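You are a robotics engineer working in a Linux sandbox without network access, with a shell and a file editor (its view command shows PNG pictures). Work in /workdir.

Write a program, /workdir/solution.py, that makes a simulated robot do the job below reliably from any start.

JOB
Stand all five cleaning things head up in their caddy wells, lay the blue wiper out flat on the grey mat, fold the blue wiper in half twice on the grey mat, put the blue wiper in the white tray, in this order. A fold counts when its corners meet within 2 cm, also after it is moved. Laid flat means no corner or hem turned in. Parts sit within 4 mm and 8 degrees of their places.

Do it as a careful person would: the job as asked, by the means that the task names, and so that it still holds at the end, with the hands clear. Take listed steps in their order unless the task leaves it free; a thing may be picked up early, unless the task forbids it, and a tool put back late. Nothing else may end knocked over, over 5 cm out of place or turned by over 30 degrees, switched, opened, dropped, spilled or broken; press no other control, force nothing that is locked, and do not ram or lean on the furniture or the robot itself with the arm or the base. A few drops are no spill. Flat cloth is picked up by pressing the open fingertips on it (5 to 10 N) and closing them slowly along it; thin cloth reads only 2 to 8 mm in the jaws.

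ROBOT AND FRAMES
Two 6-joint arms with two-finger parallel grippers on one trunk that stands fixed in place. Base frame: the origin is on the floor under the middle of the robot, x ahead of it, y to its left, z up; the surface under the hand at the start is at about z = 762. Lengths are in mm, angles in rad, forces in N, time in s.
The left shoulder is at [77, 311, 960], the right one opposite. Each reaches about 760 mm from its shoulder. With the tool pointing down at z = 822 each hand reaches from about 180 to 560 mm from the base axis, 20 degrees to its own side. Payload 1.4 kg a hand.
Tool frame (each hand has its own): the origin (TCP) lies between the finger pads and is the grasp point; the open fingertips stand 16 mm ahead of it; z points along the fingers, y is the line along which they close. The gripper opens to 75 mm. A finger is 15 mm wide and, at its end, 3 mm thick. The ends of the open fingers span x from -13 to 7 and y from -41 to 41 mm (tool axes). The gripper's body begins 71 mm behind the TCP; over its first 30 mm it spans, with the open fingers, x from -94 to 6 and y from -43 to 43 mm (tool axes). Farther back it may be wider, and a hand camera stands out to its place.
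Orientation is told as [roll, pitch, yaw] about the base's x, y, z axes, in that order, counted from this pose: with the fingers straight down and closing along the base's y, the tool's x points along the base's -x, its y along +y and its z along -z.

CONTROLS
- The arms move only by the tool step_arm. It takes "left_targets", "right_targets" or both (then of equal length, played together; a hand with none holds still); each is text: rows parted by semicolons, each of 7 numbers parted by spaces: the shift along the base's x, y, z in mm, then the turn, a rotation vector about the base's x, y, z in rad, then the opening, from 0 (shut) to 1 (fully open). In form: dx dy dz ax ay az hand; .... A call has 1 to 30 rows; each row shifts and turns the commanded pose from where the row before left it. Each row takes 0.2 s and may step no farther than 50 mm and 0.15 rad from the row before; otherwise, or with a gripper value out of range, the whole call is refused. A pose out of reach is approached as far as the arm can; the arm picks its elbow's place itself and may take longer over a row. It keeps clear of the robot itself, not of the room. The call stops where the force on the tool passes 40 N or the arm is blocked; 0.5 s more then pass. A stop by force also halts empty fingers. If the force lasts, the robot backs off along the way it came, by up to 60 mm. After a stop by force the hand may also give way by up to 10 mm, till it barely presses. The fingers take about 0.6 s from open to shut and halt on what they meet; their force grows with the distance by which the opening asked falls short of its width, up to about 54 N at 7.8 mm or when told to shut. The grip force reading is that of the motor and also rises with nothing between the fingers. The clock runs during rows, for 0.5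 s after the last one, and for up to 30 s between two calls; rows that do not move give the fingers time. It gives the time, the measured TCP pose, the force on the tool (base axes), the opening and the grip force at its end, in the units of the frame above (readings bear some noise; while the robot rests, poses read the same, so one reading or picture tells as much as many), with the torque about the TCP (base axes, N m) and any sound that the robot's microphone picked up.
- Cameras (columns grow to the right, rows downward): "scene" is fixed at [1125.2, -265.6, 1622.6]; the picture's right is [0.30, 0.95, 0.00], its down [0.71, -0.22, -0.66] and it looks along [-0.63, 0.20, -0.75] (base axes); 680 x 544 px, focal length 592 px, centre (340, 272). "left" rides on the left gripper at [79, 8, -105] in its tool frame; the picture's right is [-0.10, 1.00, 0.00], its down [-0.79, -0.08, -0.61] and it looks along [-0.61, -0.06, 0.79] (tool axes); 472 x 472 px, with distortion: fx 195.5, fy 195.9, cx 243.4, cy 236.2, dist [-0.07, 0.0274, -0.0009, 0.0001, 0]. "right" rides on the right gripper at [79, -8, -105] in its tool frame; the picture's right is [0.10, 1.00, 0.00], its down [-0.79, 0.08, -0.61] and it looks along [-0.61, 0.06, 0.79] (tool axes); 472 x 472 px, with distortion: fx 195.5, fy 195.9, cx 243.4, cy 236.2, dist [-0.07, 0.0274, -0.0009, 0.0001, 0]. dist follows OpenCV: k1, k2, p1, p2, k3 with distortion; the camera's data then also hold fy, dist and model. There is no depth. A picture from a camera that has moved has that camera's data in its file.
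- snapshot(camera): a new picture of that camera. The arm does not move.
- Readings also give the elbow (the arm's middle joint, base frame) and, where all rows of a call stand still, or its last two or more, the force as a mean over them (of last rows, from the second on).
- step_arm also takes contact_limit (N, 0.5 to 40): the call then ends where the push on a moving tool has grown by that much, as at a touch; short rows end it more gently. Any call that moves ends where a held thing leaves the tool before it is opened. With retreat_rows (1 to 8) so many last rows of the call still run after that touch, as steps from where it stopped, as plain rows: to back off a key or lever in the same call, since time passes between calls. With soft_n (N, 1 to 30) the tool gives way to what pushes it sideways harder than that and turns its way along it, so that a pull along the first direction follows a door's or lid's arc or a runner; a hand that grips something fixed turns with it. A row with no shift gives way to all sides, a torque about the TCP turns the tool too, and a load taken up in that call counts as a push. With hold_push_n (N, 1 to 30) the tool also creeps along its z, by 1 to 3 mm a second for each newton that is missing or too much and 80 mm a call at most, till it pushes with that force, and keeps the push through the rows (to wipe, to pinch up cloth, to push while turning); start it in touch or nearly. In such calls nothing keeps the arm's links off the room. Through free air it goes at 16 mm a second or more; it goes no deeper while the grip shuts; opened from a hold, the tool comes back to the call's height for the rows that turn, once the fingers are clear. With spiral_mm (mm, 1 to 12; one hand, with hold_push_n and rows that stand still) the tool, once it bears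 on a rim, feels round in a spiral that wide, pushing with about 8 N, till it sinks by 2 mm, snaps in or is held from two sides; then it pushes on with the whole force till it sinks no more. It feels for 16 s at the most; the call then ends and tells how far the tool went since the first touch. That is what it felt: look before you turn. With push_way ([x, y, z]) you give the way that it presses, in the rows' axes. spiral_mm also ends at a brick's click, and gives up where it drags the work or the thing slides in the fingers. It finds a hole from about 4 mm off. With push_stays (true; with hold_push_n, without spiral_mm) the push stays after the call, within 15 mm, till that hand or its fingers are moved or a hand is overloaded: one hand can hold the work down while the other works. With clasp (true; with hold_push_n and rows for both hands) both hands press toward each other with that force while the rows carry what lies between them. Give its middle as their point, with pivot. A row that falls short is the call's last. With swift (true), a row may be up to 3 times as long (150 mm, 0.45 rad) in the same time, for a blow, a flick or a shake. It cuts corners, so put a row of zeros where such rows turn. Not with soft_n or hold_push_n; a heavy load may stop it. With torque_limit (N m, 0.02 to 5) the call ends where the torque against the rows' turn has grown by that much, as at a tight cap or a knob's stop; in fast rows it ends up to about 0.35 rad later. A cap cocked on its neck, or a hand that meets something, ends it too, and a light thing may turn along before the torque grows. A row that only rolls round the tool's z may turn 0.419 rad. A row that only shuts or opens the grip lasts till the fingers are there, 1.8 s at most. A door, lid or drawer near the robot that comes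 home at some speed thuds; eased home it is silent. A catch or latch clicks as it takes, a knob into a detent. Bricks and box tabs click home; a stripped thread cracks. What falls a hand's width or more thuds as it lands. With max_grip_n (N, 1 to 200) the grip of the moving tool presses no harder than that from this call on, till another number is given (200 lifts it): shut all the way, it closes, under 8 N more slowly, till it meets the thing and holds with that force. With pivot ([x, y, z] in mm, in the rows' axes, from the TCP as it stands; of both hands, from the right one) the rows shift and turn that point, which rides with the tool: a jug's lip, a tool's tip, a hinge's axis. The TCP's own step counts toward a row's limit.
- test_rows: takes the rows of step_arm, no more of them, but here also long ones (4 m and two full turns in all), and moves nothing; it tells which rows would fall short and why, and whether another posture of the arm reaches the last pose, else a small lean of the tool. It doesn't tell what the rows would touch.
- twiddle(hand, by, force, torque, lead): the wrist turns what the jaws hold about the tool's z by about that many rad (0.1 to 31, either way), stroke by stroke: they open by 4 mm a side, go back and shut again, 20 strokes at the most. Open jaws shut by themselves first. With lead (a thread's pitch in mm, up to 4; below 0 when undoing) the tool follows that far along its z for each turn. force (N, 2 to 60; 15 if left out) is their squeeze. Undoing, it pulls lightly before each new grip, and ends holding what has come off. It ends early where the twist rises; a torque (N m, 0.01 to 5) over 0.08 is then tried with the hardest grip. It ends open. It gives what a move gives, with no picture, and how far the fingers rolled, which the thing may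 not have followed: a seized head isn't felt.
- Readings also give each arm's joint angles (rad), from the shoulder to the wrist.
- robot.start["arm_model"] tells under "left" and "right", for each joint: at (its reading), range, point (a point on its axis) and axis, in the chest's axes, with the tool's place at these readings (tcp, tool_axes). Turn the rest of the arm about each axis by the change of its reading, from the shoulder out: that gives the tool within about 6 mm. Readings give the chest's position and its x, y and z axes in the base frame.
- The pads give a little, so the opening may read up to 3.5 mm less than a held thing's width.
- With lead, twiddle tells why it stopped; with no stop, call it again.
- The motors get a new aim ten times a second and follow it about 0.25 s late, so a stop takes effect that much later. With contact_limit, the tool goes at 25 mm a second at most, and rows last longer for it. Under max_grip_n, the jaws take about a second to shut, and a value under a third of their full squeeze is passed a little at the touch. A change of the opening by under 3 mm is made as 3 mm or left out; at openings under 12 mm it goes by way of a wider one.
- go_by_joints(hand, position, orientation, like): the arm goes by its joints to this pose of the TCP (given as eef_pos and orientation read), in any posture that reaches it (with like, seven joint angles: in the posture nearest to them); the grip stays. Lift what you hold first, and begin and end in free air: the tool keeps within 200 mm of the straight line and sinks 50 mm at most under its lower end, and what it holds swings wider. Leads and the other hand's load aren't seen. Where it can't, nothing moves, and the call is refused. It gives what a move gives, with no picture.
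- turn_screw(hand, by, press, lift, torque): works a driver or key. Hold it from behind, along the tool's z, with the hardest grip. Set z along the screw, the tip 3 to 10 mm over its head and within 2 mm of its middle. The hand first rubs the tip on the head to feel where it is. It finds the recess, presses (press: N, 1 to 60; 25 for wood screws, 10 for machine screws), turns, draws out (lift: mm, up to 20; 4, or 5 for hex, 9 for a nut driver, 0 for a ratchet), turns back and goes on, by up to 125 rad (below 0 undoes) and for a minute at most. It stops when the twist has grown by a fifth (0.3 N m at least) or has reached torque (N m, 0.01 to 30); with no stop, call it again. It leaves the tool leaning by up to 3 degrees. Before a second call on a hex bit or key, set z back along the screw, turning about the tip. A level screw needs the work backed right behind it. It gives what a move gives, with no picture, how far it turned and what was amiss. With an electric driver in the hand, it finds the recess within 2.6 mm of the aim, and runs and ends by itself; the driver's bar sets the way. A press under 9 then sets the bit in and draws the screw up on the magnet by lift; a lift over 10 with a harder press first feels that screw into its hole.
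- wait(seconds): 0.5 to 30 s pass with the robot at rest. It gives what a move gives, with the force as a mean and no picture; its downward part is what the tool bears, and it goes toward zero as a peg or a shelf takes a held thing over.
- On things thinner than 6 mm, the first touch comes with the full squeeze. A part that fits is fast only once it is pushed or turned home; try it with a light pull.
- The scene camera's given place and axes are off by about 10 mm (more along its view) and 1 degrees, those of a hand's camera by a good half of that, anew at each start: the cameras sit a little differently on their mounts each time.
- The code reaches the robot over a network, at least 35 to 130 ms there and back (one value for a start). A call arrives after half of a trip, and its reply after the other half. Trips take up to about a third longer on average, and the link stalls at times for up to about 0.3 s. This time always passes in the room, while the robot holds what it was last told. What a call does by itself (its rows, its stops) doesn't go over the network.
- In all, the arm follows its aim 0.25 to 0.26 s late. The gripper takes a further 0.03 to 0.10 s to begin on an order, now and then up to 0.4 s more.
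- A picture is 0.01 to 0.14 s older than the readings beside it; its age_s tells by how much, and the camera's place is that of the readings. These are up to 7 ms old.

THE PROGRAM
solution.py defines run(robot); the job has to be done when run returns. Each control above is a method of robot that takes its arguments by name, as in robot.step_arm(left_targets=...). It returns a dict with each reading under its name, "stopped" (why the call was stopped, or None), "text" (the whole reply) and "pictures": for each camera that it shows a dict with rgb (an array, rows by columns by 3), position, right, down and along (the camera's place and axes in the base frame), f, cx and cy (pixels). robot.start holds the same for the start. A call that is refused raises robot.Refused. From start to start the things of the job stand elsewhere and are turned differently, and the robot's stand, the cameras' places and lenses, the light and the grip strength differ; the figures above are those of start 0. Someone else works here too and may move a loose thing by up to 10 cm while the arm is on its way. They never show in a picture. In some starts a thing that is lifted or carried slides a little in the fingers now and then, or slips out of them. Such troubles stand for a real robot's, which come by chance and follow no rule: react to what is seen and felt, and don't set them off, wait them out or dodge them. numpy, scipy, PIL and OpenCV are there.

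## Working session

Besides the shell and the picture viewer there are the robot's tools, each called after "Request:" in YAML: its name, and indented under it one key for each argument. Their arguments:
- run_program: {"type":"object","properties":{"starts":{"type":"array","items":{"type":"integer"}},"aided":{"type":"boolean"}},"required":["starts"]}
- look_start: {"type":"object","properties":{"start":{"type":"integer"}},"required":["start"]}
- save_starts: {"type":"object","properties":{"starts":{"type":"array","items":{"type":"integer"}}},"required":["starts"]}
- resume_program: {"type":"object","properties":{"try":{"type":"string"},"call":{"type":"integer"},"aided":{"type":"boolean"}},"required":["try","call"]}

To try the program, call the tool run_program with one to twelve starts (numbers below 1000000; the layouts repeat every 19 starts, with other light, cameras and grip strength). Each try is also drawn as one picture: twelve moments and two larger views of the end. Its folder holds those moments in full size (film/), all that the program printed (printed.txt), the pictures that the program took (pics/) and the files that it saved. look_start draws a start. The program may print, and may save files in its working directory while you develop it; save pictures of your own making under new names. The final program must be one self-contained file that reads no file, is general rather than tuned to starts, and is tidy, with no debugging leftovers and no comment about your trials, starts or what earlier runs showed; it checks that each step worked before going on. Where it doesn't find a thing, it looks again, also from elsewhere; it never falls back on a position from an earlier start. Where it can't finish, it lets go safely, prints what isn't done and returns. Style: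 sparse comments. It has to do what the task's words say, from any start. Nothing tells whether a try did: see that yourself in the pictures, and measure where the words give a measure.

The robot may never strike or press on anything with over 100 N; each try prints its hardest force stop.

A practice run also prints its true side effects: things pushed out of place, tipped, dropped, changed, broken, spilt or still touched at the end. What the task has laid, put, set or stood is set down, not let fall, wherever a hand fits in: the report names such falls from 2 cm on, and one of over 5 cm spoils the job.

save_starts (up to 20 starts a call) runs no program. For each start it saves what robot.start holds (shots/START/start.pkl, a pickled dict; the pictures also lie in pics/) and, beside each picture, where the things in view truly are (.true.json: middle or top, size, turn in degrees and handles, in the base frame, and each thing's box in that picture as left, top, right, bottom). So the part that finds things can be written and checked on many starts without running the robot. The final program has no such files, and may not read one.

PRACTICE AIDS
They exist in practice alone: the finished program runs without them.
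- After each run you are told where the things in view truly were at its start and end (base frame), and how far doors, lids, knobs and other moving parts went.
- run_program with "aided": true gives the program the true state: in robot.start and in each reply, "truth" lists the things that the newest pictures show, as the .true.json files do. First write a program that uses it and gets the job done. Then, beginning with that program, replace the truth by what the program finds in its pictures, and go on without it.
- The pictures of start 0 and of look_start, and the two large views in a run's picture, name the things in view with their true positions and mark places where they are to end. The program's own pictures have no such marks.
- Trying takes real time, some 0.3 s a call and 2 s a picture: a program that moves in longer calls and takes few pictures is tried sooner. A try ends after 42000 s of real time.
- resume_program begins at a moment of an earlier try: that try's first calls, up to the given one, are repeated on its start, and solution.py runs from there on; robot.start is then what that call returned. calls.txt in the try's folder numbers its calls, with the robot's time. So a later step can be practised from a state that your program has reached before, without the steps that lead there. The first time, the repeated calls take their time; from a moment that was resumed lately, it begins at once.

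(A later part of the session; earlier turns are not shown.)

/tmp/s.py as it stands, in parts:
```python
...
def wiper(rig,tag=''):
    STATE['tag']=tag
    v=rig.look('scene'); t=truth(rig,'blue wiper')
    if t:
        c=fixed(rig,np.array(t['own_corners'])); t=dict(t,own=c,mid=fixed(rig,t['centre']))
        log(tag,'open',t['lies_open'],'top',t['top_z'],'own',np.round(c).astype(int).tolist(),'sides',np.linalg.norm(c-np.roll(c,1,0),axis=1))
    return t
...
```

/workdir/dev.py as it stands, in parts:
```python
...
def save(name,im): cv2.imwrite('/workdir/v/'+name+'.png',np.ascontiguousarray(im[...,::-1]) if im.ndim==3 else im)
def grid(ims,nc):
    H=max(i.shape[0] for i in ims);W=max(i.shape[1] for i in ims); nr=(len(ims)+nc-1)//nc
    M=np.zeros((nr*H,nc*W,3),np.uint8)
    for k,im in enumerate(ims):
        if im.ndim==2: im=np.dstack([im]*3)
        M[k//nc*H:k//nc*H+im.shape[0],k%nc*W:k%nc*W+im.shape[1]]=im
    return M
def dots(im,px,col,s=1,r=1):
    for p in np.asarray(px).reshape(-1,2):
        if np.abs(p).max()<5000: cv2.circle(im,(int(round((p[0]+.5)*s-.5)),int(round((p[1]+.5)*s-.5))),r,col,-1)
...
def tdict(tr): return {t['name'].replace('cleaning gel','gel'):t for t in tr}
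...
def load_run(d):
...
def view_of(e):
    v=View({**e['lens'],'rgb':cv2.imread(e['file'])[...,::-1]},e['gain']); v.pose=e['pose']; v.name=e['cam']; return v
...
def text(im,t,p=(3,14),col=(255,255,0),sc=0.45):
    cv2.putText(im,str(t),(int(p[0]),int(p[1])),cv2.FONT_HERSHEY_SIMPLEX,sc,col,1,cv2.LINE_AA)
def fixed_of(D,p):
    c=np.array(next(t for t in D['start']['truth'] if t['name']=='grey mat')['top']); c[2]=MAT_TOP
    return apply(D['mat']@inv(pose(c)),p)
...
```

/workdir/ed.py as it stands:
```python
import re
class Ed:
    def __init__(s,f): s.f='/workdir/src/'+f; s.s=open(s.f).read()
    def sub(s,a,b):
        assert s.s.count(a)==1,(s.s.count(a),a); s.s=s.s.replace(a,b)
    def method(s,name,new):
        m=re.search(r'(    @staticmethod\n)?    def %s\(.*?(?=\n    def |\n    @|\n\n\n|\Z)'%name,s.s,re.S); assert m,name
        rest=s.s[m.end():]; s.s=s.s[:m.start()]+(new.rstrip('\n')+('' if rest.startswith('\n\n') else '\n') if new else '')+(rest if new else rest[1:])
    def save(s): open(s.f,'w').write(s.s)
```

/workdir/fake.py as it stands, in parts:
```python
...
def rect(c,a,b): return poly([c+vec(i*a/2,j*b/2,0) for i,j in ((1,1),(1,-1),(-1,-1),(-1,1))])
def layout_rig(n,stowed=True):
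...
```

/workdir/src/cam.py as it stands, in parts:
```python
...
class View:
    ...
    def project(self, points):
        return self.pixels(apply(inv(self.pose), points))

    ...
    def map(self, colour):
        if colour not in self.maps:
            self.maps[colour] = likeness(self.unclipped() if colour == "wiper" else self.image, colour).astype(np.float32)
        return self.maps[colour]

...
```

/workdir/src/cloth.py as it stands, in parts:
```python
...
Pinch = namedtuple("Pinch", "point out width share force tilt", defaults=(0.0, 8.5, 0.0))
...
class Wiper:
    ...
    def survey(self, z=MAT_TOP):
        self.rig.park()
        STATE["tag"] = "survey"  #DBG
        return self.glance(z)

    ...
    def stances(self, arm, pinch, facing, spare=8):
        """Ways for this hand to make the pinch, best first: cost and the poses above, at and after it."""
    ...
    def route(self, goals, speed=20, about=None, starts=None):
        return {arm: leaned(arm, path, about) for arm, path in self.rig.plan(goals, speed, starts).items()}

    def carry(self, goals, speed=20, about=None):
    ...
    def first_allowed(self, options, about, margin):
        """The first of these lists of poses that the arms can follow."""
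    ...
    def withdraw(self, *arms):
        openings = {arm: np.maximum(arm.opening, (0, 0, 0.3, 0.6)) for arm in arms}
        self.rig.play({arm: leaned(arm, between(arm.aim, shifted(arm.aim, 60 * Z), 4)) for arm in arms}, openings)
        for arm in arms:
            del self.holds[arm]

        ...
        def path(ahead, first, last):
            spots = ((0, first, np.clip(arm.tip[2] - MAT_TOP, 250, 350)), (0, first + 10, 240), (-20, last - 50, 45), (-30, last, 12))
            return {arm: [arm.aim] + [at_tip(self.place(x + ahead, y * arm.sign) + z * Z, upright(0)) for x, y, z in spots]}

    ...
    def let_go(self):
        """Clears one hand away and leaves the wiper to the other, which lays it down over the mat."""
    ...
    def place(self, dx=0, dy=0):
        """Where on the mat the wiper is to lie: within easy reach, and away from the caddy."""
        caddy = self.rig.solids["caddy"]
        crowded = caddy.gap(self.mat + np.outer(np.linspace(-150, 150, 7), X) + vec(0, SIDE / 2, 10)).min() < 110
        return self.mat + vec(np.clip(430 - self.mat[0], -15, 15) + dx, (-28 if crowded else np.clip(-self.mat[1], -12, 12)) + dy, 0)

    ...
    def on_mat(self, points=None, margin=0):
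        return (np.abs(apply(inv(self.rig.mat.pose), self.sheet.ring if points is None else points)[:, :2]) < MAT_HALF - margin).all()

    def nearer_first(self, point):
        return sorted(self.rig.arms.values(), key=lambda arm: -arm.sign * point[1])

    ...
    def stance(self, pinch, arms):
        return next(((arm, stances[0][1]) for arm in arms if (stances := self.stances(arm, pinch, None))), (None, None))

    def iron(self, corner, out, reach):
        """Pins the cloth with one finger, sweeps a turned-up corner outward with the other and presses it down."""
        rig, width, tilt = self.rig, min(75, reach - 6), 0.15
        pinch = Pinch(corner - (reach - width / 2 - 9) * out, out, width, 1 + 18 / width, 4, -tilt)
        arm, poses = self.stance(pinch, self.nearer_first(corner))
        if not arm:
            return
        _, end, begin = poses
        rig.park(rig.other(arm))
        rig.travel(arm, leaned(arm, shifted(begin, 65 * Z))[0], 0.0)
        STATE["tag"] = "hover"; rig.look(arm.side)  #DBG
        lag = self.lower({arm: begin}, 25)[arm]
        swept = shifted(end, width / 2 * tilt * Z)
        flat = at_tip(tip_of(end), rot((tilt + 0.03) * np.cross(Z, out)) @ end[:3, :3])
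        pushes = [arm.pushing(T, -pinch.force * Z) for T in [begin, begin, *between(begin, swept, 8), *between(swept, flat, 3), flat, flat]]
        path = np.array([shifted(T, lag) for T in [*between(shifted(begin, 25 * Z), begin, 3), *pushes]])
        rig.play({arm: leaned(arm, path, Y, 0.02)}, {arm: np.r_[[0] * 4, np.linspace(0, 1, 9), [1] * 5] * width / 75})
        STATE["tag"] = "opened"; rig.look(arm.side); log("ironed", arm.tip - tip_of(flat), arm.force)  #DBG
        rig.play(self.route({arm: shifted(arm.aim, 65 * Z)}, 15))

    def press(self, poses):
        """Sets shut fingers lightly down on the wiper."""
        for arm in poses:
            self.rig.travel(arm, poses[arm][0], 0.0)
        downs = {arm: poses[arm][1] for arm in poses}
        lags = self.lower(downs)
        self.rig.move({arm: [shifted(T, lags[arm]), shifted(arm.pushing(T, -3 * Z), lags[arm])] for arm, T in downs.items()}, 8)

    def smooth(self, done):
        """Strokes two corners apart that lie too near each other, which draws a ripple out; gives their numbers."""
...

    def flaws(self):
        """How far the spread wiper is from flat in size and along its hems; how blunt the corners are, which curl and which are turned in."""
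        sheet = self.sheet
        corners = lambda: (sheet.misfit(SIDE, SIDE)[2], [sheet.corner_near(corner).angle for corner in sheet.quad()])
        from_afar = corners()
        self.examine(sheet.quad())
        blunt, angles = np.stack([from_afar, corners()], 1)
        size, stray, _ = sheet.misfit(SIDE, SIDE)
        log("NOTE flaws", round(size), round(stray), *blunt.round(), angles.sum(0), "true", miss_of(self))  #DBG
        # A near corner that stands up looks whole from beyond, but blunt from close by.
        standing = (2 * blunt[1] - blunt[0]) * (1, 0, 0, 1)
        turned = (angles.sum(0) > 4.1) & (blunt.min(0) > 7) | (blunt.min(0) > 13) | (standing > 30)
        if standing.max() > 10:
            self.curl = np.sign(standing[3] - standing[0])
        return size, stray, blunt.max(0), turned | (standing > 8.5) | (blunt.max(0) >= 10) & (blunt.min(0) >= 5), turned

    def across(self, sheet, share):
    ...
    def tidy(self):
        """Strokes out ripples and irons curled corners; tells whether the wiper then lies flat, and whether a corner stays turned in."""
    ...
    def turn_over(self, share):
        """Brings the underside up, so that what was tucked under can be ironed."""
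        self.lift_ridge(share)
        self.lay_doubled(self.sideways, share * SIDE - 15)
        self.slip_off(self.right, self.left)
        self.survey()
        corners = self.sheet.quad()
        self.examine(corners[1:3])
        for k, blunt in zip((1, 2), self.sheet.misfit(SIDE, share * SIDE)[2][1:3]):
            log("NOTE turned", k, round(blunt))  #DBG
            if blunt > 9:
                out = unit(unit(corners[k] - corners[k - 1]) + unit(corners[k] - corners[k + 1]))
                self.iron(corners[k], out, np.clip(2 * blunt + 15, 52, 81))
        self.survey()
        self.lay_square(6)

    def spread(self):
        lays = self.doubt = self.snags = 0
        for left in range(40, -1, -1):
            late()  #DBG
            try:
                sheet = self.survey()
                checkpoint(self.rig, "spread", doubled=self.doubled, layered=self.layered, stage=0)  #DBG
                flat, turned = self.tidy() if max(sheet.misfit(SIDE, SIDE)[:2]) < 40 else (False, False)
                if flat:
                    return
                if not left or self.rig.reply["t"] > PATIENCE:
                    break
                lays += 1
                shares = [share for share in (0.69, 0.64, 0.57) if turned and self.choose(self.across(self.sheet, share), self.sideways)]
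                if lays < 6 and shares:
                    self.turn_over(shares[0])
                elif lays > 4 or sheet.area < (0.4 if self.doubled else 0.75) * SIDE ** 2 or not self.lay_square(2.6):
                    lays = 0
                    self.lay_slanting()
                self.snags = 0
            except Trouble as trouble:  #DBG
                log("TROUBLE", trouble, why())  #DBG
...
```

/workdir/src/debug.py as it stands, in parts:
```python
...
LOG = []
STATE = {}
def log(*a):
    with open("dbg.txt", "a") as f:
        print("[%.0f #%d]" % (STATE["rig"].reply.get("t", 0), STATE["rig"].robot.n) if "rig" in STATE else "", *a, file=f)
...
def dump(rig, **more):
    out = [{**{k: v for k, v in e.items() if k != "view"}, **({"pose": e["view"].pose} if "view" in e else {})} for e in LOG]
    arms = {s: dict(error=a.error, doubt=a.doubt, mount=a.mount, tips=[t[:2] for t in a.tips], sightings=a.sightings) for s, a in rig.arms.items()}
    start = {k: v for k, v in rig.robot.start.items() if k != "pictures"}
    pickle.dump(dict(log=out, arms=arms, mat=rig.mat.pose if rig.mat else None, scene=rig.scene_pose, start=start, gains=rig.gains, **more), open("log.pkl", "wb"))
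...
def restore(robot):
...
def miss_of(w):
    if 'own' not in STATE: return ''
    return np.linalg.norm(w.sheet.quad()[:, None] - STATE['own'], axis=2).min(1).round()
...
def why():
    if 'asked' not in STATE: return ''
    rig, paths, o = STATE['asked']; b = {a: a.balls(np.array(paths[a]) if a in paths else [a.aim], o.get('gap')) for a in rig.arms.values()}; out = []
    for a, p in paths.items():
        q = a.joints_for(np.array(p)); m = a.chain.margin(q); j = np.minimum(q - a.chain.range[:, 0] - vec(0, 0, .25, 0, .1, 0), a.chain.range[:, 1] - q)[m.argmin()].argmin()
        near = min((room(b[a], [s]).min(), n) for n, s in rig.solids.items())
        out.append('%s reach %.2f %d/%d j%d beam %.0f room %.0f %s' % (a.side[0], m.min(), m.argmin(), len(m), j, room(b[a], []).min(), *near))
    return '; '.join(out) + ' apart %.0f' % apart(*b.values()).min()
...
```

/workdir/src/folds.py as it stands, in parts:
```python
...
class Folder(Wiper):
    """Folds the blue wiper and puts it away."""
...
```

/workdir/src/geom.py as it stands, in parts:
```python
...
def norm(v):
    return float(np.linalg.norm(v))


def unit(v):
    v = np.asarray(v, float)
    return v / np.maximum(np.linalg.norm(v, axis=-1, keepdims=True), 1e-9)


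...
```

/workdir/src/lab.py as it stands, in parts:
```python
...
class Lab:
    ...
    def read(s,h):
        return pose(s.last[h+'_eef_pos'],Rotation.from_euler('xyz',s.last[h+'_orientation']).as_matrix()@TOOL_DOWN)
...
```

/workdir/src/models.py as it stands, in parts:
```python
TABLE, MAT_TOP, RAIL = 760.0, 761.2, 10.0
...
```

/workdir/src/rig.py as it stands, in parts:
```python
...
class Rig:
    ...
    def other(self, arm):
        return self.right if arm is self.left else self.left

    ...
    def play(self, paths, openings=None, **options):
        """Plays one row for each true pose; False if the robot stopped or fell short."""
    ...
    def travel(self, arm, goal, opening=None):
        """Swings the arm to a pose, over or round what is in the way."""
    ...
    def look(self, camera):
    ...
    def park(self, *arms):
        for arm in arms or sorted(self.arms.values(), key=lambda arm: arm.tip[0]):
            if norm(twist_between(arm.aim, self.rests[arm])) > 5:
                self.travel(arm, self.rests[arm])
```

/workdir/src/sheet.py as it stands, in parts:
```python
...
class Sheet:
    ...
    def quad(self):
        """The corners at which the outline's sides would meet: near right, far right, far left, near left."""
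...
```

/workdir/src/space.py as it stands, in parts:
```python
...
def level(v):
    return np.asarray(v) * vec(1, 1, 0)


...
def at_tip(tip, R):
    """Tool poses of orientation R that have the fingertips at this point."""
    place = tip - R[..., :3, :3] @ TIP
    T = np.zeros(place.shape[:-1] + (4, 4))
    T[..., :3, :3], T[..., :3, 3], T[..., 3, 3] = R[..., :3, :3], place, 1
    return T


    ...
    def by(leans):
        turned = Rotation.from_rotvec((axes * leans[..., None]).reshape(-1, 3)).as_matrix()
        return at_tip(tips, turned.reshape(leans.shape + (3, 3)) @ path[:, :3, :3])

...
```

```bash
cd /workdir; cat > t_34.py <<'E'
import re,glob,sys,os
for d in sorted(glob.glob('runs/1[2-4]?_start*')):
    try: L=open(d+'/dbg.txt').read().splitlines()
    except: continue
    nums=lambda s:[float(x) for x in re.findall(r'-?\d+\.?\d*',s)]
    iron=0
    for l in L:
        if 'SURVEY open' in l: zz=nums(l.split(' z ')[1].split(']')[0]); sn=l.split(']')[0]
        if 'ironed' in l: iron=1
        if 'CHOICE' in l: iron=0
        if 'NOTE flaws' in l and 'true [' in l:
            b=re.findall(r'\[([^\]]*)\]',l); t,n=nums(b[0]); tr=nums(b[-1])
            if t<1000 and max(zz)>=14 and iron: print(d[5:],int(t),int(n),sn,tr,zz,[os.path.basename(f) for f in glob.glob(d+'/cp_*') if abs(int(re.findall(r'cp_(\d+)',f)[0])-n)<14])
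E
python3 t_34.py; cat m.sh; cat build.py; ls runs | tail -70 | tr '\n' ' '; df -h . | tail -1
```

```text
122_start100 753 414 [740 #406 [2.0, 4.0, 8.0, 22.0] [2.0, 2.0, 2.0, 20.0] ['cp_0414_stage1.pkl']
127_start138 796 440 [784 #432 [9.0, 4.0, 6.0, 22.0] [4.0, 18.0, 9.0, 4.0] []
128_start138 712 400 [700 #392 [10.0, 4.0, 6.0, 20.0] [2.0, 18.0, 9.0, 4.0] []
129_start138 712 400 [700 #392 [10.0, 4.0, 4.0, 20.0] [2.0, 18.0, 9.0, 4.0] []
130_start138 712 400 [700 #392 [10.0, 4.0, 5.0, 20.0] [2.0, 18.0, 9.0, 4.0] []
131_start138 711 399 [699 #391 [10.0, 4.0, 7.0, 21.0] [2.0, 19.0, 9.0, 4.0] []
132_start138 712 400 [700 #392 [10.0, 4.0, 6.0, 21.0] [2.0, 18.0, 9.0, 4.0] []
133_start138 713 400 [700 #392 [10.0, 4.0, 5.0, 21.0] [2.0, 18.0, 9.0, 4.0] []
134_start138 712 400 [700 #392 [10.0, 4.0, 6.0, 20.0] [2.0, 18.0, 9.0, 4.0] []
134_start138 745 422 [732 #414 [10.0, 4.0, 9.0, 23.0] [2.0, 19.0, 9.0, 4.0] []
134_start138 796 457 [784 #449 [43.0, 8.0, 17.0, 48.0] [3.0, 17.0, 2.0, 4.0] []
#!/bin/bash
# m.sh [final | checkpoints...] builds the real program (dev build unless final)
python3 /workdir/build.py /workdir/src/main.py "$@"
import sys,re,base64,zlib,glob
# build.py main.py [final | checkpoint-file]: concatenates the parts
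parts=open('/workdir/parts.txt').read().split()
final=len(sys.argv)>2 and sys.argv[2]=='final'
txt=[open(f'/workdir/src/{p}.py').read().rstrip('\n') for p in parts if not(final and p=='debug')]+[open(sys.argv[1]).read().rstrip('\n')]
s='\n\n\n'.join(txt)+'\n'
if final: s=''.join(l for l in s.splitlines(True) if '#DBG' not in l)
elif len(sys.argv)>2:
    fs=[sorted(glob.glob(g))[-1] for g in sys.argv[2:]]; print('resume from',fs)
    s=s.replace('RESUME = None','RESUME = %r'%[base64.b64encode(zlib.compress(open(f,'rb').read())) for f in fs])
open('/workdir/solution.py','w').write(s); compile(s,'solution.py','exec')
127_start136 127_start138 127_start139 127_start140 127_start141 127_start142 127_start143 127_start145 127_start147 127_start149 127_start151 128_start138 129_start138 130_start138 131_start138 132_start138 133_start138 134_start138 135_start152 135_start153 135_start154 135_start155 135_start156 135_start157 135_start158 135_start159 135_start160 135_start161 135_start162 135_start163 136_start162 137_start162 138_start164 138_start165 138_start166 138_start167 138_start168 138_start169 138_start170 138_start171 138_start172 138_start173 138_start174 138_start175 139_start176 139_start177 139_start178 139_start179 139_start180 139_start181 139_start182 139_start183 139_start184 139_start185 139_start186 139_start187 140_start178 141_start178 142_start188 142_start189 142_start190 142_start191 142_start192 142_start193 142_start194 142_start195 142_start196 142_start197 142_start198 142_start199 /dev/vda        252G  7.7G   74G  10% /
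```

```bash
cd /workdir && ls runs/127_start138/ | tr '\n' ' '; cat zv.py | cut -c1-220; cat cv.py | cut -c1-220
```

```text
calls.txt cp_0054_cal.pkl cp_0063_found.pkl cp_0086_stowed.pkl cp_0109_stowed.pkl cp_0132_stowed.pkl cp_0155_stowed.pkl cp_0178_stowed.pkl cp_0187_found.pkl cp_0187_stage0.pkl cp_0189_spread.pkl cp_0210_spread.pkl cp_0253_spread.pkl cp_0299_spread.pkl cp_0343_spread.pkl cp_0373_spread.pkl cp_0508_spread.pkl cp_0633_spread.pkl cp_0798_spread.pkl dbg.txt film film.png log.pkl pics printed.txt solution.py trace.txt # zv.py ncols size half side run_start:n,n ... : scene crops round one hand's fingertips
exec(open('dev.py').read())
nc,S,h=map(int,sys.argv[1:4]); side=sys.argv[4]; ims=[]
for a in sys.argv[5:]:
    r,ns=a.split(':'); D=load_run('runs/'+r.replace('_','_start'))
    for e in D['log']:
        if str(e['n']) not in ns.split(','): continue
        v=view_of(e); im=np.clip((v.raw*v.image.mean((0,1))/v.raw.mean((0,1))-20)*1.5,0,255).astype(np.uint8)
        o=v.project(tip_of(e['tools'][side])-(30*Z if e['tag']=='hang' else -30*X))-h; s=S/2/h
        im=cv2.warpAffine(im,np.array([[s,0,-o[0]*s],[0,s,-o[1]*s]]),(S,S),flags=cv2.INTER_CUBIC); text(im,f"{r} #{e['n']} {e['tag']} {e['gaps'][side]}"); ims.append(im)
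save('a',grid(ims,nc))
# cv.py ncols size run_start:lo-hi[/tag,tag] ... : upright crops of hand views / scene crops round the cloth, with true corners
exec(open('dev.py').read())
nc,S=int(sys.argv[1]),int(sys.argv[2]); ims=[]
for a in sys.argv[3:]:
    a,_,tags=a.partition('/'); r,rg=a.split(':'); r=r.replace('_','_start'); D=load_run('runs/'+r)
    rgs=[list(map(int,x.split('-'))) for x in rg.split(',')]
    for e in D['log']:
        if not any(x[0]<=e['n']<=x[-1] for x in rgs) or tags and e['tag'] not in tags.split(','): continue
        v=view_of(e); t=tdict(e['truth'] or []).get('blue wiper'); im=np.clip(v.raw*v.image.mean((0,1))/v.raw.mean((0,1))*1.15,0,255).astype(np.uint8)
        c=fixed_of(D,np.array(t['own_corners'])) if t else np.zeros((0,3)); px=v.project(c)
        if e['cam']=='scene':
            m=ndimage.label(v.map('wiper')>.6)[0]; m=m==1+np.bincount(m.ravel())[1:].argmax(); ys,xs=np.nonzero(m)
            h=max(np.ptp(xs),np.ptp(ys))//2+14; o=vec((xs.min()+xs.max())//2-h,(ys.min()+ys.max())//2-h); w=2*h
        else:
            w=int(os.environ.get('W',260)); o=vec(243-w//2,215-w*.6)
        s=S/w; A=np.array([[s,0,-o[0]*s],[0,s,-o[1]*s]])
        if e['cam']!='scene': A=np.array([[-1,0,S],[0,-1,S]])@np.r_[A,[[0,0,1]]]
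        im=cv2.warpAffine(im,A,(S,S),flags=cv2.INTER_CUBIC)
        for k,p in enumerate(px): dots(im,A@np.r_[p,1],[(255,0,0),(0,255,0),(255,255,0),(255,0,255)][k],r=2)
        text(im,f"{r[9:]} #{e['n']} {e['tag']}"); ims.append(im)
save('a',grid(ims,nc))
```

```bash
cd /workdir && cat > kv.py <<'E'
# kv.py ncols size half run_start:lo-hi ... : crops round the highest true corner (or env K)
exec(open('dev.py').read())
nc,S,H=map(int,sys.argv[1:4]); ims=[]
for a in sys.argv[4:]:
    r,ns=a.split(':'); D=load_run('runs/'+r.replace('_','_start')); lo,hi=map(int,ns.split('-'))
    for e in D['log']:
        if not lo<=e['n']<=hi: continue
        t=tdict(e['truth'] or []).get('blue wiper')
        if not t: continue
        c=fixed_of(D,np.array(t['own_corners'])); p=c[int(os.environ.get('K',c[:,2].argmax()))]; v=view_of(e); q=p+20*unit(level(c.mean(0)-p)); d=norm(q-v.eye)
        if e['cam']!='scene' and d>240: continue
        h=H*(592 if e['cam']=='scene' else 196)/d
        im=np.clip((v.raw*v.image.mean((0,1))/v.raw.mean((0,1))-30)*1.4,0,255).astype(np.uint8)
        o=v.project(q)-h; s=S/2/h; A=np.array([[s,0,-o[0]*s],[0,s,-o[1]*s]])
        if e['cam']!='scene': A=np.array([[-1,0,S],[0,-1,S]])@np.r_[A,[[0,0,1]]]
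        im=cv2.warpAffine(im,A,(S,S),flags=cv2.INTER_CUBIC); dots(im,A@np.r_[v.project(p),1],(255,0,0),r=2); text(im,f"{r} #{e['n']} {e['cam'][0]} {e['tag']} z{p[2]-MAT_TOP:.0f}"); ims.append(im)
save('a',grid(ims,nc))
E
python3 kv.py 6 220 55 127_138:392-396 127_138:432-440 139_181:866-875 142_196:817-826 142_192:801-810 139_177:694-703 139_183:730-739
```

```text
(no output)
```

View /workdir/v/a.png

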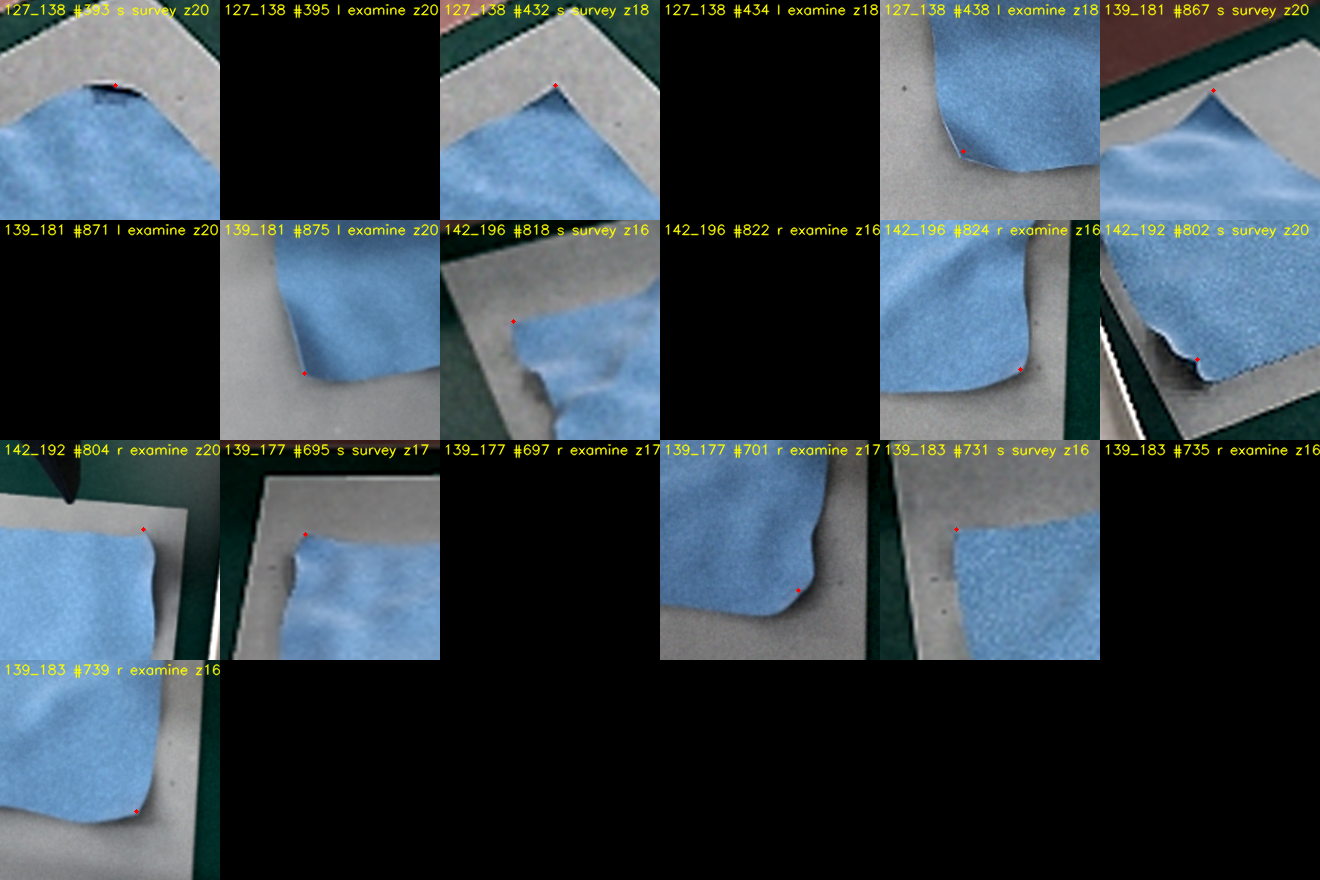

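```bash
cd /workdir && cat > src/exp_b.py <<'E'
def uncurl(self, corner, out, depth=27, low=5):
    rig = self.rig
    pinch = Pinch(corner - (depth - 22) * out, out, 44, 1.0, 2.5)
    arm, poses = self.stance(pinch, self.nearer_first(corner))
    if not arm:
        return log("NOTE no stance")
    rig.park(rig.other(arm))
    rig.travel(arm, poses[0], 44 / 75)
    STATE["tag"] = "hover"; rig.look(arm.side)
    self.pinch({arm: pinch}, {arm: poses})
    def over(*spots):
        return {arm: [at_tip(corner - inward * out + z * Z, poses[2][:3, :3]) for inward, z in spots]}
    if arm.gap > 0.5:
        self.carry(over((65, 52), (115, 52), (150, 25), (160, low)), 14, Y)
        STATE["tag"] = "over"; rig.look(arm.side); rig.look("scene")
        self.carry(over((150, 25), (115, 52), (70, 52), (45, 32)), 14, Y)
        STATE["tag"] = "back"; rig.look(arm.side)
    rig.play(self.route(over((45, 32), (40, 31), (-15, 25)), 12, Y), {arm: 0.4})
    STATE["tag"] = "opened"; rig.look(arm.side)
    self.withdraw(arm)


def run(robot):
    rig, more = restore(robot); w = Folder(rig); w.__dict__.update(more)
    try:
        w.survey(); size, stray, blunt, curled, turned = w.flaws(); k = miss_of(w).argmax()
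        if miss_of(w)[k] > 24:
            corner = w.sheet.quad()[k]; w.iron(corner, unit(corner - w.sheet.middle), np.clip(2 * blunt[k] + 15, 52, 81))
            w.survey(); w.flaws()
        for _ in range(2):
            corner = w.sheet.quad()[k]
            uncurl(w, corner, unit(corner - w.sheet.middle))
            w.survey(); w.flaws()
    except Trouble as t: log("TROUBLE", t, why())
    dump(rig)
E
python3 build.py src/exp_b.py runs/127_start138/cp_0373_spread.pkl
```

```text
resume from ['runs/127_start138/cp_0373_spread.pkl']
```

Request:
resume_program:
  try: "127_start138"
  call: 373
  aided: true

```text
start 138: the program ran to its end; ended at 791 s after 82 calls; force stops 0; side effects: none; picture: runs/143_start138/film.png
truly, at the start (base frame, mm): cleaning caddy middle [617.0, 362.0, 778.0], turned 118.0 degrees; alcohol dispenser middle [532.0, 199.0, 808.0], turned 84.0 degrees; swab tube middle [348.0, 454.0, 803.0], turned -98.0 degrees; flux pen middle [434.0, 408.0, 767.0], turned 12.0 degrees; board brush middle [386.0, 325.0, 776.0], turned 0.0 degrees; cleaning gel bottle middle [488.0, 324.0, 804.0], turned 19.0 degrees; blue wiper middle [406.0, -305.0, 781.0], its own corners [[349.0, -243.0, 763.0], [373.0, -376.0, 776.0], [420.0, -378.0, 782.0], [451.0, -212.0, 761.0]], 26% lying open; grey mat top [505.0, 0.0, 762.0], turned -90.0 degrees; wiper tray top [650.0, -325.0, 764.0], turned -90.0 degrees
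truly, at the end (base frame, mm): cleaning caddy middle [614.0, 362.0, 778.0], turned 118.0 degrees; alcohol dispenser middle [648.0, 295.0, 812.0], turned 142.0 degrees; swab tube middle [624.0, 341.0, 809.0], turned -86.0 degrees; flux pen middle [607.0, 375.0, 826.0], turned -35.0 degrees; board brush middle [592.0, 405.0, 830.0], turned 118.0 degrees; cleaning gel bottle middle [573.0, 438.0, 810.0], turned 91.0 degrees; blue wiper middle [498.0, 4.0, 764.0], its own corners [[648.0, 143.0, 763.0], [367.0, 149.0, 765.0], [350.0, -139.0, 770.0], [637.0, -141.0, 765.0]], 96% lying open; grey mat top [505.0, 0.0, 762.0], turned -90.0 degrees; wiper tray top [650.0, -325.0, 764.0], turned -90.0 degrees; white tray middle [650.0, -325.0, 772.0], turned -90.0 degrees
```

```bash
cd /workdir; grep -v "register\|refined" runs/143_start138/dbg.txt | cut -c1-200; K=1 python3 kv.py 8 170 70 143_138:392-460
```

```text
[671 #374] SURVEY open 0.93 area 0.94 misfit [18.  8.  6.  0.  5. 13.] quad [287. 285. 288. 276.] D [255. 406. 286. 271. 368. 285.] z [ 2. 20.  9.  4.] top 781.0
[684 #382] NOTE flaws 22 6 [ 6.  0.  5. 13.] [ 6.  3.  1. 20.] [3.6 3.5 3.7 4.8] true [10.  4.  7. 37.]
[696 #389] ironed [ 9.4 -9.3  3.1] [ 1.4 -1.   5.8]
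[700 #392] SURVEY open 0.92 area 0.95 misfit [17.  8.  6.  1.  6.  0.] quad [285. 285. 289. 277.] D [270. 406. 286. 280. 386. 285.] z [ 2. 19.  9.  4.] top 780.0
[713 #400] NOTE flaws 21 6 [6. 1. 6. 0.] [ 6.  2.  4. 11.] [3.7 3.5 3.8 3.8] true [10.  4.  5. 21.]
[722 #406] pressed left [ 0.3 -0.7  2.4] [1.  1.1 4.1]
[726 #410] lifted left GAP 1.4
[740 #420] SURVEY open 0.95 area 0.95 misfit [16.  6.  6.  1.  7.  2.] quad [287. 285. 291. 278.] D [278. 408. 286. 287. 396. 285.] z [2. 5. 9. 4.] top 774.0
[752 #428] NOTE flaws 17 7 [6. 1. 7. 2.] [5. 2. 6. 3.] [3.6 3.5 3.8 3.4] true [9. 4. 6. 7.]
[760 #433] pressed left [1.7 1.6 2. ] [-1.7  0.5  5.9]
[764 #437] lifted left GAP 1.0
[778 #447] SURVEY open 0.96 area 0.96 misfit [10.  5.  5.  1.  9.  5.] quad [287. 285. 292. 284.] D [281. 410. 284. 289. 396. 287.] z [2. 4. 9. 4.] top 771.0
[790 #455] NOTE flaws 12 7 [5. 1. 9. 5.] [5. 1. 6. 5.] [3.6 3.5 3.8 3.5] true [9. 4. 7. 8.]
```

View /workdir/v/a.png

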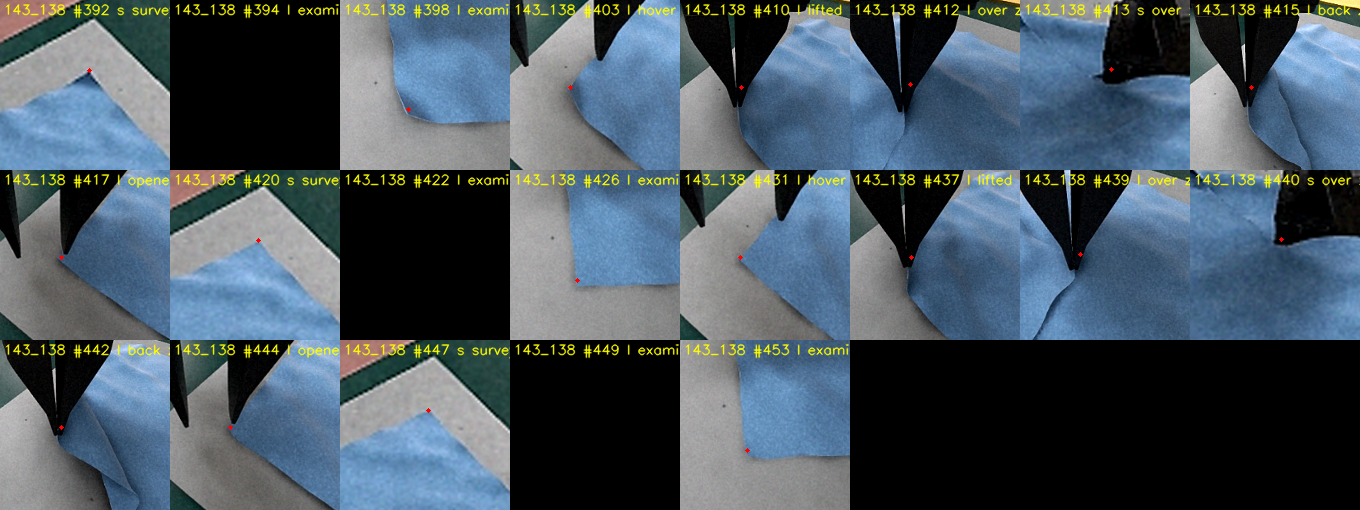

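```bash
cd /workdir; cat > t_35.py <<'E'
import re,glob,sys,numpy as np
R=[]
for d in sorted(sum((glob.glob(f'runs/{r}_start*') for r in sys.argv[1:]),[])):
    L=open(d+'/dbg.txt').read().splitlines(); nums=lambda s:[float(x) for x in re.findall(r'-?\d+\.?\d*',s)]
    for l in L:
        if 'NOTE flaws' in l and 'true [' in l:
            b=[nums(x) for x in re.findall(r'\[([^\]]*)\]',l)]; size=nums(l.split('flaws')[1])[0]
            if size<24: R+=[(k,b[1][k],b[2][k],b[3][k],b[4][k]) for k in range(4)]
R=np.array(R)
for name,sel in (('near',np.isin(R[:,0],(0,3))),('far',np.isin(R[:,0],(1,2)))):
    print(name,'rows: scene blunt, cols: close blunt  n:mean true(max)'); E=[-9,3.5,5.5,6.5,7.5,9.5,13,99]
    print('      ',*['%9s'%('<%g'%e) for e in E[1:]])
    for a,b in zip(E,E[1:]):
        out=[]
        for c,d in zip(E,E[1:]):
            s=R[sel&(R[:,1]>=a)&(R[:,1]<b)&(R[:,2]>=c)&(R[:,2]<d),4]; out.append('%9s'%('%d:%.0f(%.0f)'%(len(s),s.mean(),s.max()) if len(s) else '-'))
        print('%6s'%('<%g'%b),*out)
E
python3 t_35.py 127 135 138 139 142
```

```text
near rows: scene blunt, cols: close blunt  n:mean true(max)
            <3.5      <5.5      <6.5      <7.5      <9.5       <13       <99
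  <3.5 186:5(17)  28:8(14)  6:14(16)  4:16(17)  4:14(19) 10:20(26)  4:26(28)
  <5.5  71:3(15)  45:5(15)   8:9(17)  2:14(16)         -  2:22(24)  4:24(34)
  <6.5  17:5(11)  19:5(10)   2:9(12)    2:7(8)    2:9(9)         -  2:23(24)
  <7.5    4:4(6)   17:5(9)    5:5(8)   4:8(11)    1:6(6)    1:9(9)  1:26(26)
  <9.5    2:4(4)  10:5(10)   11:6(8)  10:8(15)  5:14(21)  1:10(10)         -
   <13    5:3(5)   6:6(13)  3:10(14)    3:6(7)  5:10(13)  6:16(19)  1:22(22)
   <99         -    4:5(6)         -    1:5(5)  1:11(11)  4:18(21) 29:39(59)
far rows: scene blunt, cols: close blunt  n:mean true(max)
            <3.5      <5.5      <6.5      <7.5      <9.5       <13       <99
  <3.5 267:5(25)  41:5(17)    4:5(7)         -         -         -         -
  <5.5  46:5(13)  42:5(13)   9:5(12)   4:7(14)    3:7(8)         -         -
  <6.5    6:5(7)   12:7(9)   6:7(10)    3:6(8)         -         -         -
  <7.5   3:5(10)    9:5(8)    1:6(6)   6:8(16)  10:9(11)  1:21(21)         -
  <9.5  3:10(12)  5:10(22)   4:8(11)    3:6(7)   6:8(13)  3:13(22)         -
   <13         -    2:8(9)    1:3(3)    2:8(9)  2:12(16)  8:18(21)  2:20(21)
   <99         -         -         -  1:23(23)  4:19(25)   3:9(12) 36:40(62)
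```

```bash
cd /workdir && PYTHONPATH=. python3 - <<'E'
from ed import Ed
e=Ed('cloth.py')
e.sub('''    def iron(self, corner, out, reach):
        """Pins the cloth with one finger, sweeps a turned-up corner outward with the other and presses it down."""
''','''    def iron(self, corner, out, blunt):
        """Pins the cloth with one finger, sweeps a turned-up corner outward with the other and presses it down."""
        reach = np.clip(2 * blunt + 15, 52, 81)
''')
e.sub('''    def press(self, poses):
''','''    def uncurl(self, corner, out):
        """Clamps a curled corner and turns it over the wiper and back, which bends the curl out of it."""
        rig, pinch = self.rig, Pinch(corner - 5 * out, out, 44, 1.0, 2.5)
        arm, poses = self.stance(pinch, self.nearer_first(corner))
        log("NOTE uncurl", corner.round(), arm and arm.side)  #DBG
        if not arm:
            return
        over = lambda *spots: {arm: [at_tip(corner - inward * out + z * Z, poses[2][:3, :3]) for inward, z in spots]}
        rig.park(rig.other(arm))
        turn = self.first_allowed([over((27, 25), (65, 52), (115, 52), (150, 25), (160, 5), (160, 5), (160, 5), (150, 25), (115, 52), (70, 52), (45, 32))], Y, 3)
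        rig.travel(arm, poses[0], pinch.width / 75)
        STATE["tag"] = "hover"; rig.look(arm.side)  #DBG
        self.pinch({arm: pinch}, {arm: poses})
        if arm.gap > 0.5:
            self.carry(turn, 14, Y)
        rig.play(self.route(over((45, 32), (40, 31), (-15, 25)), 12, Y), {arm: 0.4})
        STATE["tag"] = "opened"; rig.look(arm.side)  #DBG
        self.withdraw(arm)

    def press(self, poses):
''')
e.sub('''        # A near corner that stands up looks whole from beyond, but blunt from close by.
        standing = (2 * blunt[1] - blunt[0]) * (1, 0, 0, 1)
        turned = (angles.sum(0) > 4.1) & (blunt.min(0) > 7) | (blunt.min(0) > 13) | (standing > 30)
        if standing.max() > 10:
            self.curl = np.sign(standing[3] - standing[0])
        return size, stray, blunt.max(0), turned | (standing > 8.5) | (blunt.max(0) >= 10) & (blunt.min(0) >= 5), turned
''','''        # A corner that stands up looks blunter from its own side than from across the wiper.
        near = np.array([True, False, False, True])
        standing = np.where(near, 2 * blunt[1] - blunt[0], 2 * blunt[0] - blunt[1] - 5.5)
        turned = (angles.sum(0) > 4.1) & (blunt.min(0) > 7) | (blunt.min(0) > 13) | near & (standing > 30) | fussy & (blunt.sum(0) > 17)
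        self.curl = np.sign(standing[3] - standing[0]) * (standing[near].max() > 9)
        return size, stray, blunt.max(0), turned | (standing > 7.5) | (blunt.sum(0) > 15.5), turned
''')
e.sub("    def flaws(self):","    def flaws(self, fussy):")
e.method('tidy','''    def tidy(self, fussy):
        """Strokes out ripples and flattens curled corners; tells whether the wiper then lies flat, and whether a corner stays turned in."""
        stroked, rounds = [], 0
        while True:
            size, stray, blunt, curled, turned = self.flaws(fussy)
            if len(stroked) < 3 and blunt.max() < 27 and (pair := self.smooth(stroked)):
                stroked.append(pair)
            elif curled.any() and size < 24 and rounds < 2:
                for corner, depth in zip(self.sheet.quad()[curled], blunt[curled]):
                    try:
                        if not rounds:
                            self.iron(corner, unit(corner - self.sheet.middle), depth)
                        elif depth < 18:
                            self.uncurl(corner, unit(corner - self.sheet.middle))
                    except Trouble as trouble:  #DBG
                        log("TROUBLE cure", trouble, why())  #DBG
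                        """  #DBG
                    except Trouble:
                        """  #DBG
                        self.let_go()
                rounds += 1
            else:
                return size < 18 and stray < 9 and not turned.any() and self.on_mat(), turned.any() and size < 24 and stray < 30
            self.survey()
''')
e.sub("self.iron(corners[k], out, np.clip(2 * blunt + 15, 52, 81))","self.iron(corners[k], out, blunt)")
e.sub("lays = self.doubt = self.snags = 0","lays = flawed = self.doubt = self.snags = 0")
e.sub("self.tidy() if max","self.tidy(not flawed) if max")
e.sub("                lays += 1\n","                lays, flawed = lays + 1, flawed or turned\n")
e.save()
E
cat > t_u.py <<'E'
# offline: uncurl and iron at each corner
exec(open('fake.py').read())
def log(*a): pass
LOG.append({})
def trace(*a): pass
for n in map(int,sys.argv[1:]):
    rig=layout_rig(n); w=Folder(rig); rig.park(); res=[]
    for dx in (0,-20):
      w.sheet=rect(w.place(dx),294,294)
      for c in w.sheet.quad():
        r=''
        for f in (lambda:w.iron(c,unit(c-w.sheet.middle),8),lambda:w.uncurl(c,unit(c-w.sheet.middle))):
            k=rig.robot.n
            try: f(); r+='+' if rig.robot.n>k else '0'
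            except Trouble as t: r+='!'+str(t)[9:24]; w.let_go()
        res.append(r)
    print(n,w.place()[:2],*res,rig.robot.near)
E
python3 t_u.py $(seq 0 18)
```

```text
0 [440. -38.] ++ ++ ++ ++ ++ ++ ++ ++ (46, 'l', 'hover')
1 [ 440. -128.] ++ ++ ++ ++ ++ ++ ++ ++ (22, 'l', 'hover')
2 [420. -78.] ++ ++ ++ ++ ++ ++ ++ ++ (22, 'l', 'hover')
3 [420.  38.] ++ ++ ++ ++ ++ ++ ++ ++ (30, 'r', 'hover')
4 [490.  22.] ++ +0 ++ ++ ++ +0 ++ ++ (91, 'l', 'hover')
5 [490. -28.] ++ +0 ++ ++ ++ ++ ++ ++ (91, 'l', 'hover')
6 [420. -28.] ++ ++ ++ ++ ++ ++ ++ ++ (30, 'l', 'hover')
7 [420.  88.] ++ ++ ++ ++ ++ ++ ++ ++ (22, 'r', 'hover')
8 [440.  22.] ++ ++ ++ ++ ++ ++ ++ ++ (46, 'l', 'hover')
9 [440.  88.] ++ ++ ++ ++ ++ ++ ++ ++ (22, 'r', 'hover')
10 [440. -28.] ++ ++ ++ ++ ++ ++ ++ ++ (46, 'l', 'hover')
11 [420.   0.] ++ ++ ++ ++ ++ ++ ++ ++ (30, 'l', 'hover')
12 [420.  22.] ++ +0 ++ ++ ++ ++ ++ ++ (30, 'r', 'hover')
13 [490. -28.] ++ +0 ++ ++ ++ +0 ++ ++ (91, 'l', 'hover')
14 [420.  22.] ++ ++ ++ ++ ++ ++ ++ ++ (30, 'r', 'hover')
15 [440.  38.] ++ ++ ++ ++ ++ ++ ++ ++ (46, 'l', 'hover')
16 [490. -88.] ++ ++ ++ ++ ++ ++ ++ ++ (91, 'l', 'hover')
17 [420. -38.] ++ ++ ++ ++ ++ ++ ++ ++ (30, 'l', 'hover')
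18 [ 440. -128.] ++ ++ +0 ++ ++ ++ ++ ++ (22, 'l', 'hover')
```

```bash
cd /workdir && grep -n -B1 -A5 'except Trouble as trouble:  #DBG' src/stow.py | cut -c1-170; sed -n '/def stow_all/,$p' src/stow.py | cut -c1-190
```

```text
    def stow_all(self):
        """Gives the names of the things that aren't in their wells at the end."""
        failed, idle, unseated = [], 0, lambda: [name for name in SHAPES if not self.seated(name)]
        for left in range(18, -1, -1):
            self.survey()
            checkpoint(self.rig, "found")  #DBG
            if not unseated() or not left or idle == 2:
                break
            idle += 1
            while names := [name for name in unseated() if name in self.solids]:
                move = plan_moves(self.rig, names, failed)[0]
                log("MOVE", move.name, move.home, "cost %.1f lean %.1f h%.0f" % (move.cost, np.arctan2(-move.grasp[2, 0], -move.grasp[2, 2]), tip_of(move.grasp)[2]), 'up %.0f' % move.place[2
                if np.isinf(move.cost):
                    break
                idle = 0
                try:
                    self.take(move)
                    self.set_down(move)
                except Trouble:
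                    log("TROUBLE", sys.exception(), why()); STATE["tag"] = "trouble"; self.rig.look("left"); self.rig.look("scene")  #DBG
                    failed.append(move)
                    self.let_go(move)
                    break
                checkpoint(self.rig, "stowed")  #DBG
                if not move.home:
                    break
        return unseated()
```

```bash
cd /workdir && PYTHONPATH=. python3 - <<'E'
from ed import Ed
e=Ed('stow.py')
e.sub('''                except Trouble:
                    log("TROUBLE", sys.exception(), why()); STATE''','''                except Trouble as trouble:
                    print(f"Setback: {trouble}.")
                    log("TROUBLE", sys.exception(), why()); STATE'''); e.save()
e=Ed('cloth.py')
e.sub('''            except Trouble as trouble:  #DBG
                log("TROUBLE", trouble, why())  #DBG
                """  #DBG
            except Trouble:
                """  #DBG
''','''            except Trouble as trouble:
                print(f"Setback: {trouble}.")
                log("TROUBLE", trouble, why())  #DBG
''')
e.sub("        return next(((arm, stances[0][1]) for arm in arms if (stances := self.stances(arm, pinch, None))), (None, None))",
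"        found = ((arm, stances[0][1]) for spare in (8, 3) for arm in arms if (stances := self.stances(arm, pinch, None, spare)))\n        return next(found, (None, None))")
e.save()
e=Ed('folds.py')
e.sub('''            except Trouble as trouble:  #DBG
                log("TROUBLE SETBACK", trouble, why())  #DBG
                """  #DBG
            except Trouble:
                """  #DBG
''','''            except Trouble as trouble:
                print(f"Setback: {trouble}.")
                log("TROUBLE SETBACK", trouble, why())  #DBG
'''); e.save()
E
python3 t_u.py 4 5 12 13 18; grep -n "stance(" src/*.py | cut -c1-140
```

```text
4 [490.  22.] ++ +0 ++ ++ ++ +0 ++ ++ (91, 'l', 'hover')
5 [490. -28.] ++ ++ ++ ++ ++ ++ ++ ++ (91, 'l', 'hover')
12 [420.  22.] ++ ++ ++ ++ ++ ++ ++ ++ (30, 'r', 'hover')
13 [490. -28.] ++ +0 ++ ++ ++ +0 ++ ++ (91, 'l', 'hover')
18 [ 440. -128.] ++ ++ ++ ++ ++ ++ ++ ++ (22, 'l', 'hover')
src/cloth.py:409:    def stance(self, pinch, arms):
src/cloth.py:418:        arm, poses = self.stance(pinch, self.nearer_first(corner))
src/cloth.py:437:        arm, poses = self.stance(pinch, self.nearer_first(corner))
src/exp_b.py:4:    arm, poses = self.stance(pinch, self.nearer_first(corner))
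```

```bash
cd /workdir && PYTHONPATH=. python3 - <<'E'
from ed import Ed
e=Ed('cloth.py')
e.sub("        found = ((arm, stances[0][1]) for spare in (8, 3) for arm in arms if (stances := self.stances(arm, pinch, None, spare)))\n        return next(found, (None, None))",
"""        options = itertools.product((pinch, pinch._replace(tilt=-0.15)), self.nearer_first(pinch.point))
        return next(((arm, stances[0][1]) for pinch, arm in options if (stances := self.stances(arm, pinch, None))), (None, None))""")
e.sub("def stance(self, pinch, arms):","def stance(self, pinch):")
e.s=e.s.replace("self.stance(pinch, self.nearer_first(corner))","self.stance(pinch)") if hasattr(e,'s') else None
e.save()
E
cat ed.py; grep -n "stance(" src/cloth.py | cut -c1-120; python3 t_u.py 4 5 12 13 18
```

```text
import re
class Ed:
    def __init__(s,f): s.f='/workdir/src/'+f; s.s=open(s.f).read()
    def sub(s,a,b):
        assert s.s.count(a)==1,(s.s.count(a),a); s.s=s.s.replace(a,b)
    def method(s,name,new):
        m=re.search(r'(    @staticmethod\n)?    def %s\(.*?(?=\n    def |\n    @|\n\n\n|\Z)'%name,s.s,re.S); assert m,name
        rest=s.s[m.end():]; s.s=s.s[:m.start()]+(new.rstrip('\n')+('' if rest.startswith('\n\n') else '\n') if new else '')+(rest if new else rest[1:])
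    def save(s): open(s.f,'w').write(s.s)
409:    def stance(self, pinch):
418:        arm, poses = self.stance(pinch)
437:        arm, poses = self.stance(pinch)
4 [490.  22.] ++ +0 ++ ++ ++ ++ ++ ++ (91, 'l', 'hover')
5 [490. -28.] ++ ++ ++ ++ ++ ++ ++ ++ (91, 'l', 'hover')
12 [420.  22.] ++ ++ ++ ++ ++ ++ ++ ++ (30, 'r', 'hover')
13 [490. -28.] ++ ++ ++ ++ ++ ++ ++ ++ (91, 'l', 'hover')
18 [ 440. -128.] ++ ++ ++ ++ ++ ++ ++ ++ (22, 'l', 'hover')
```

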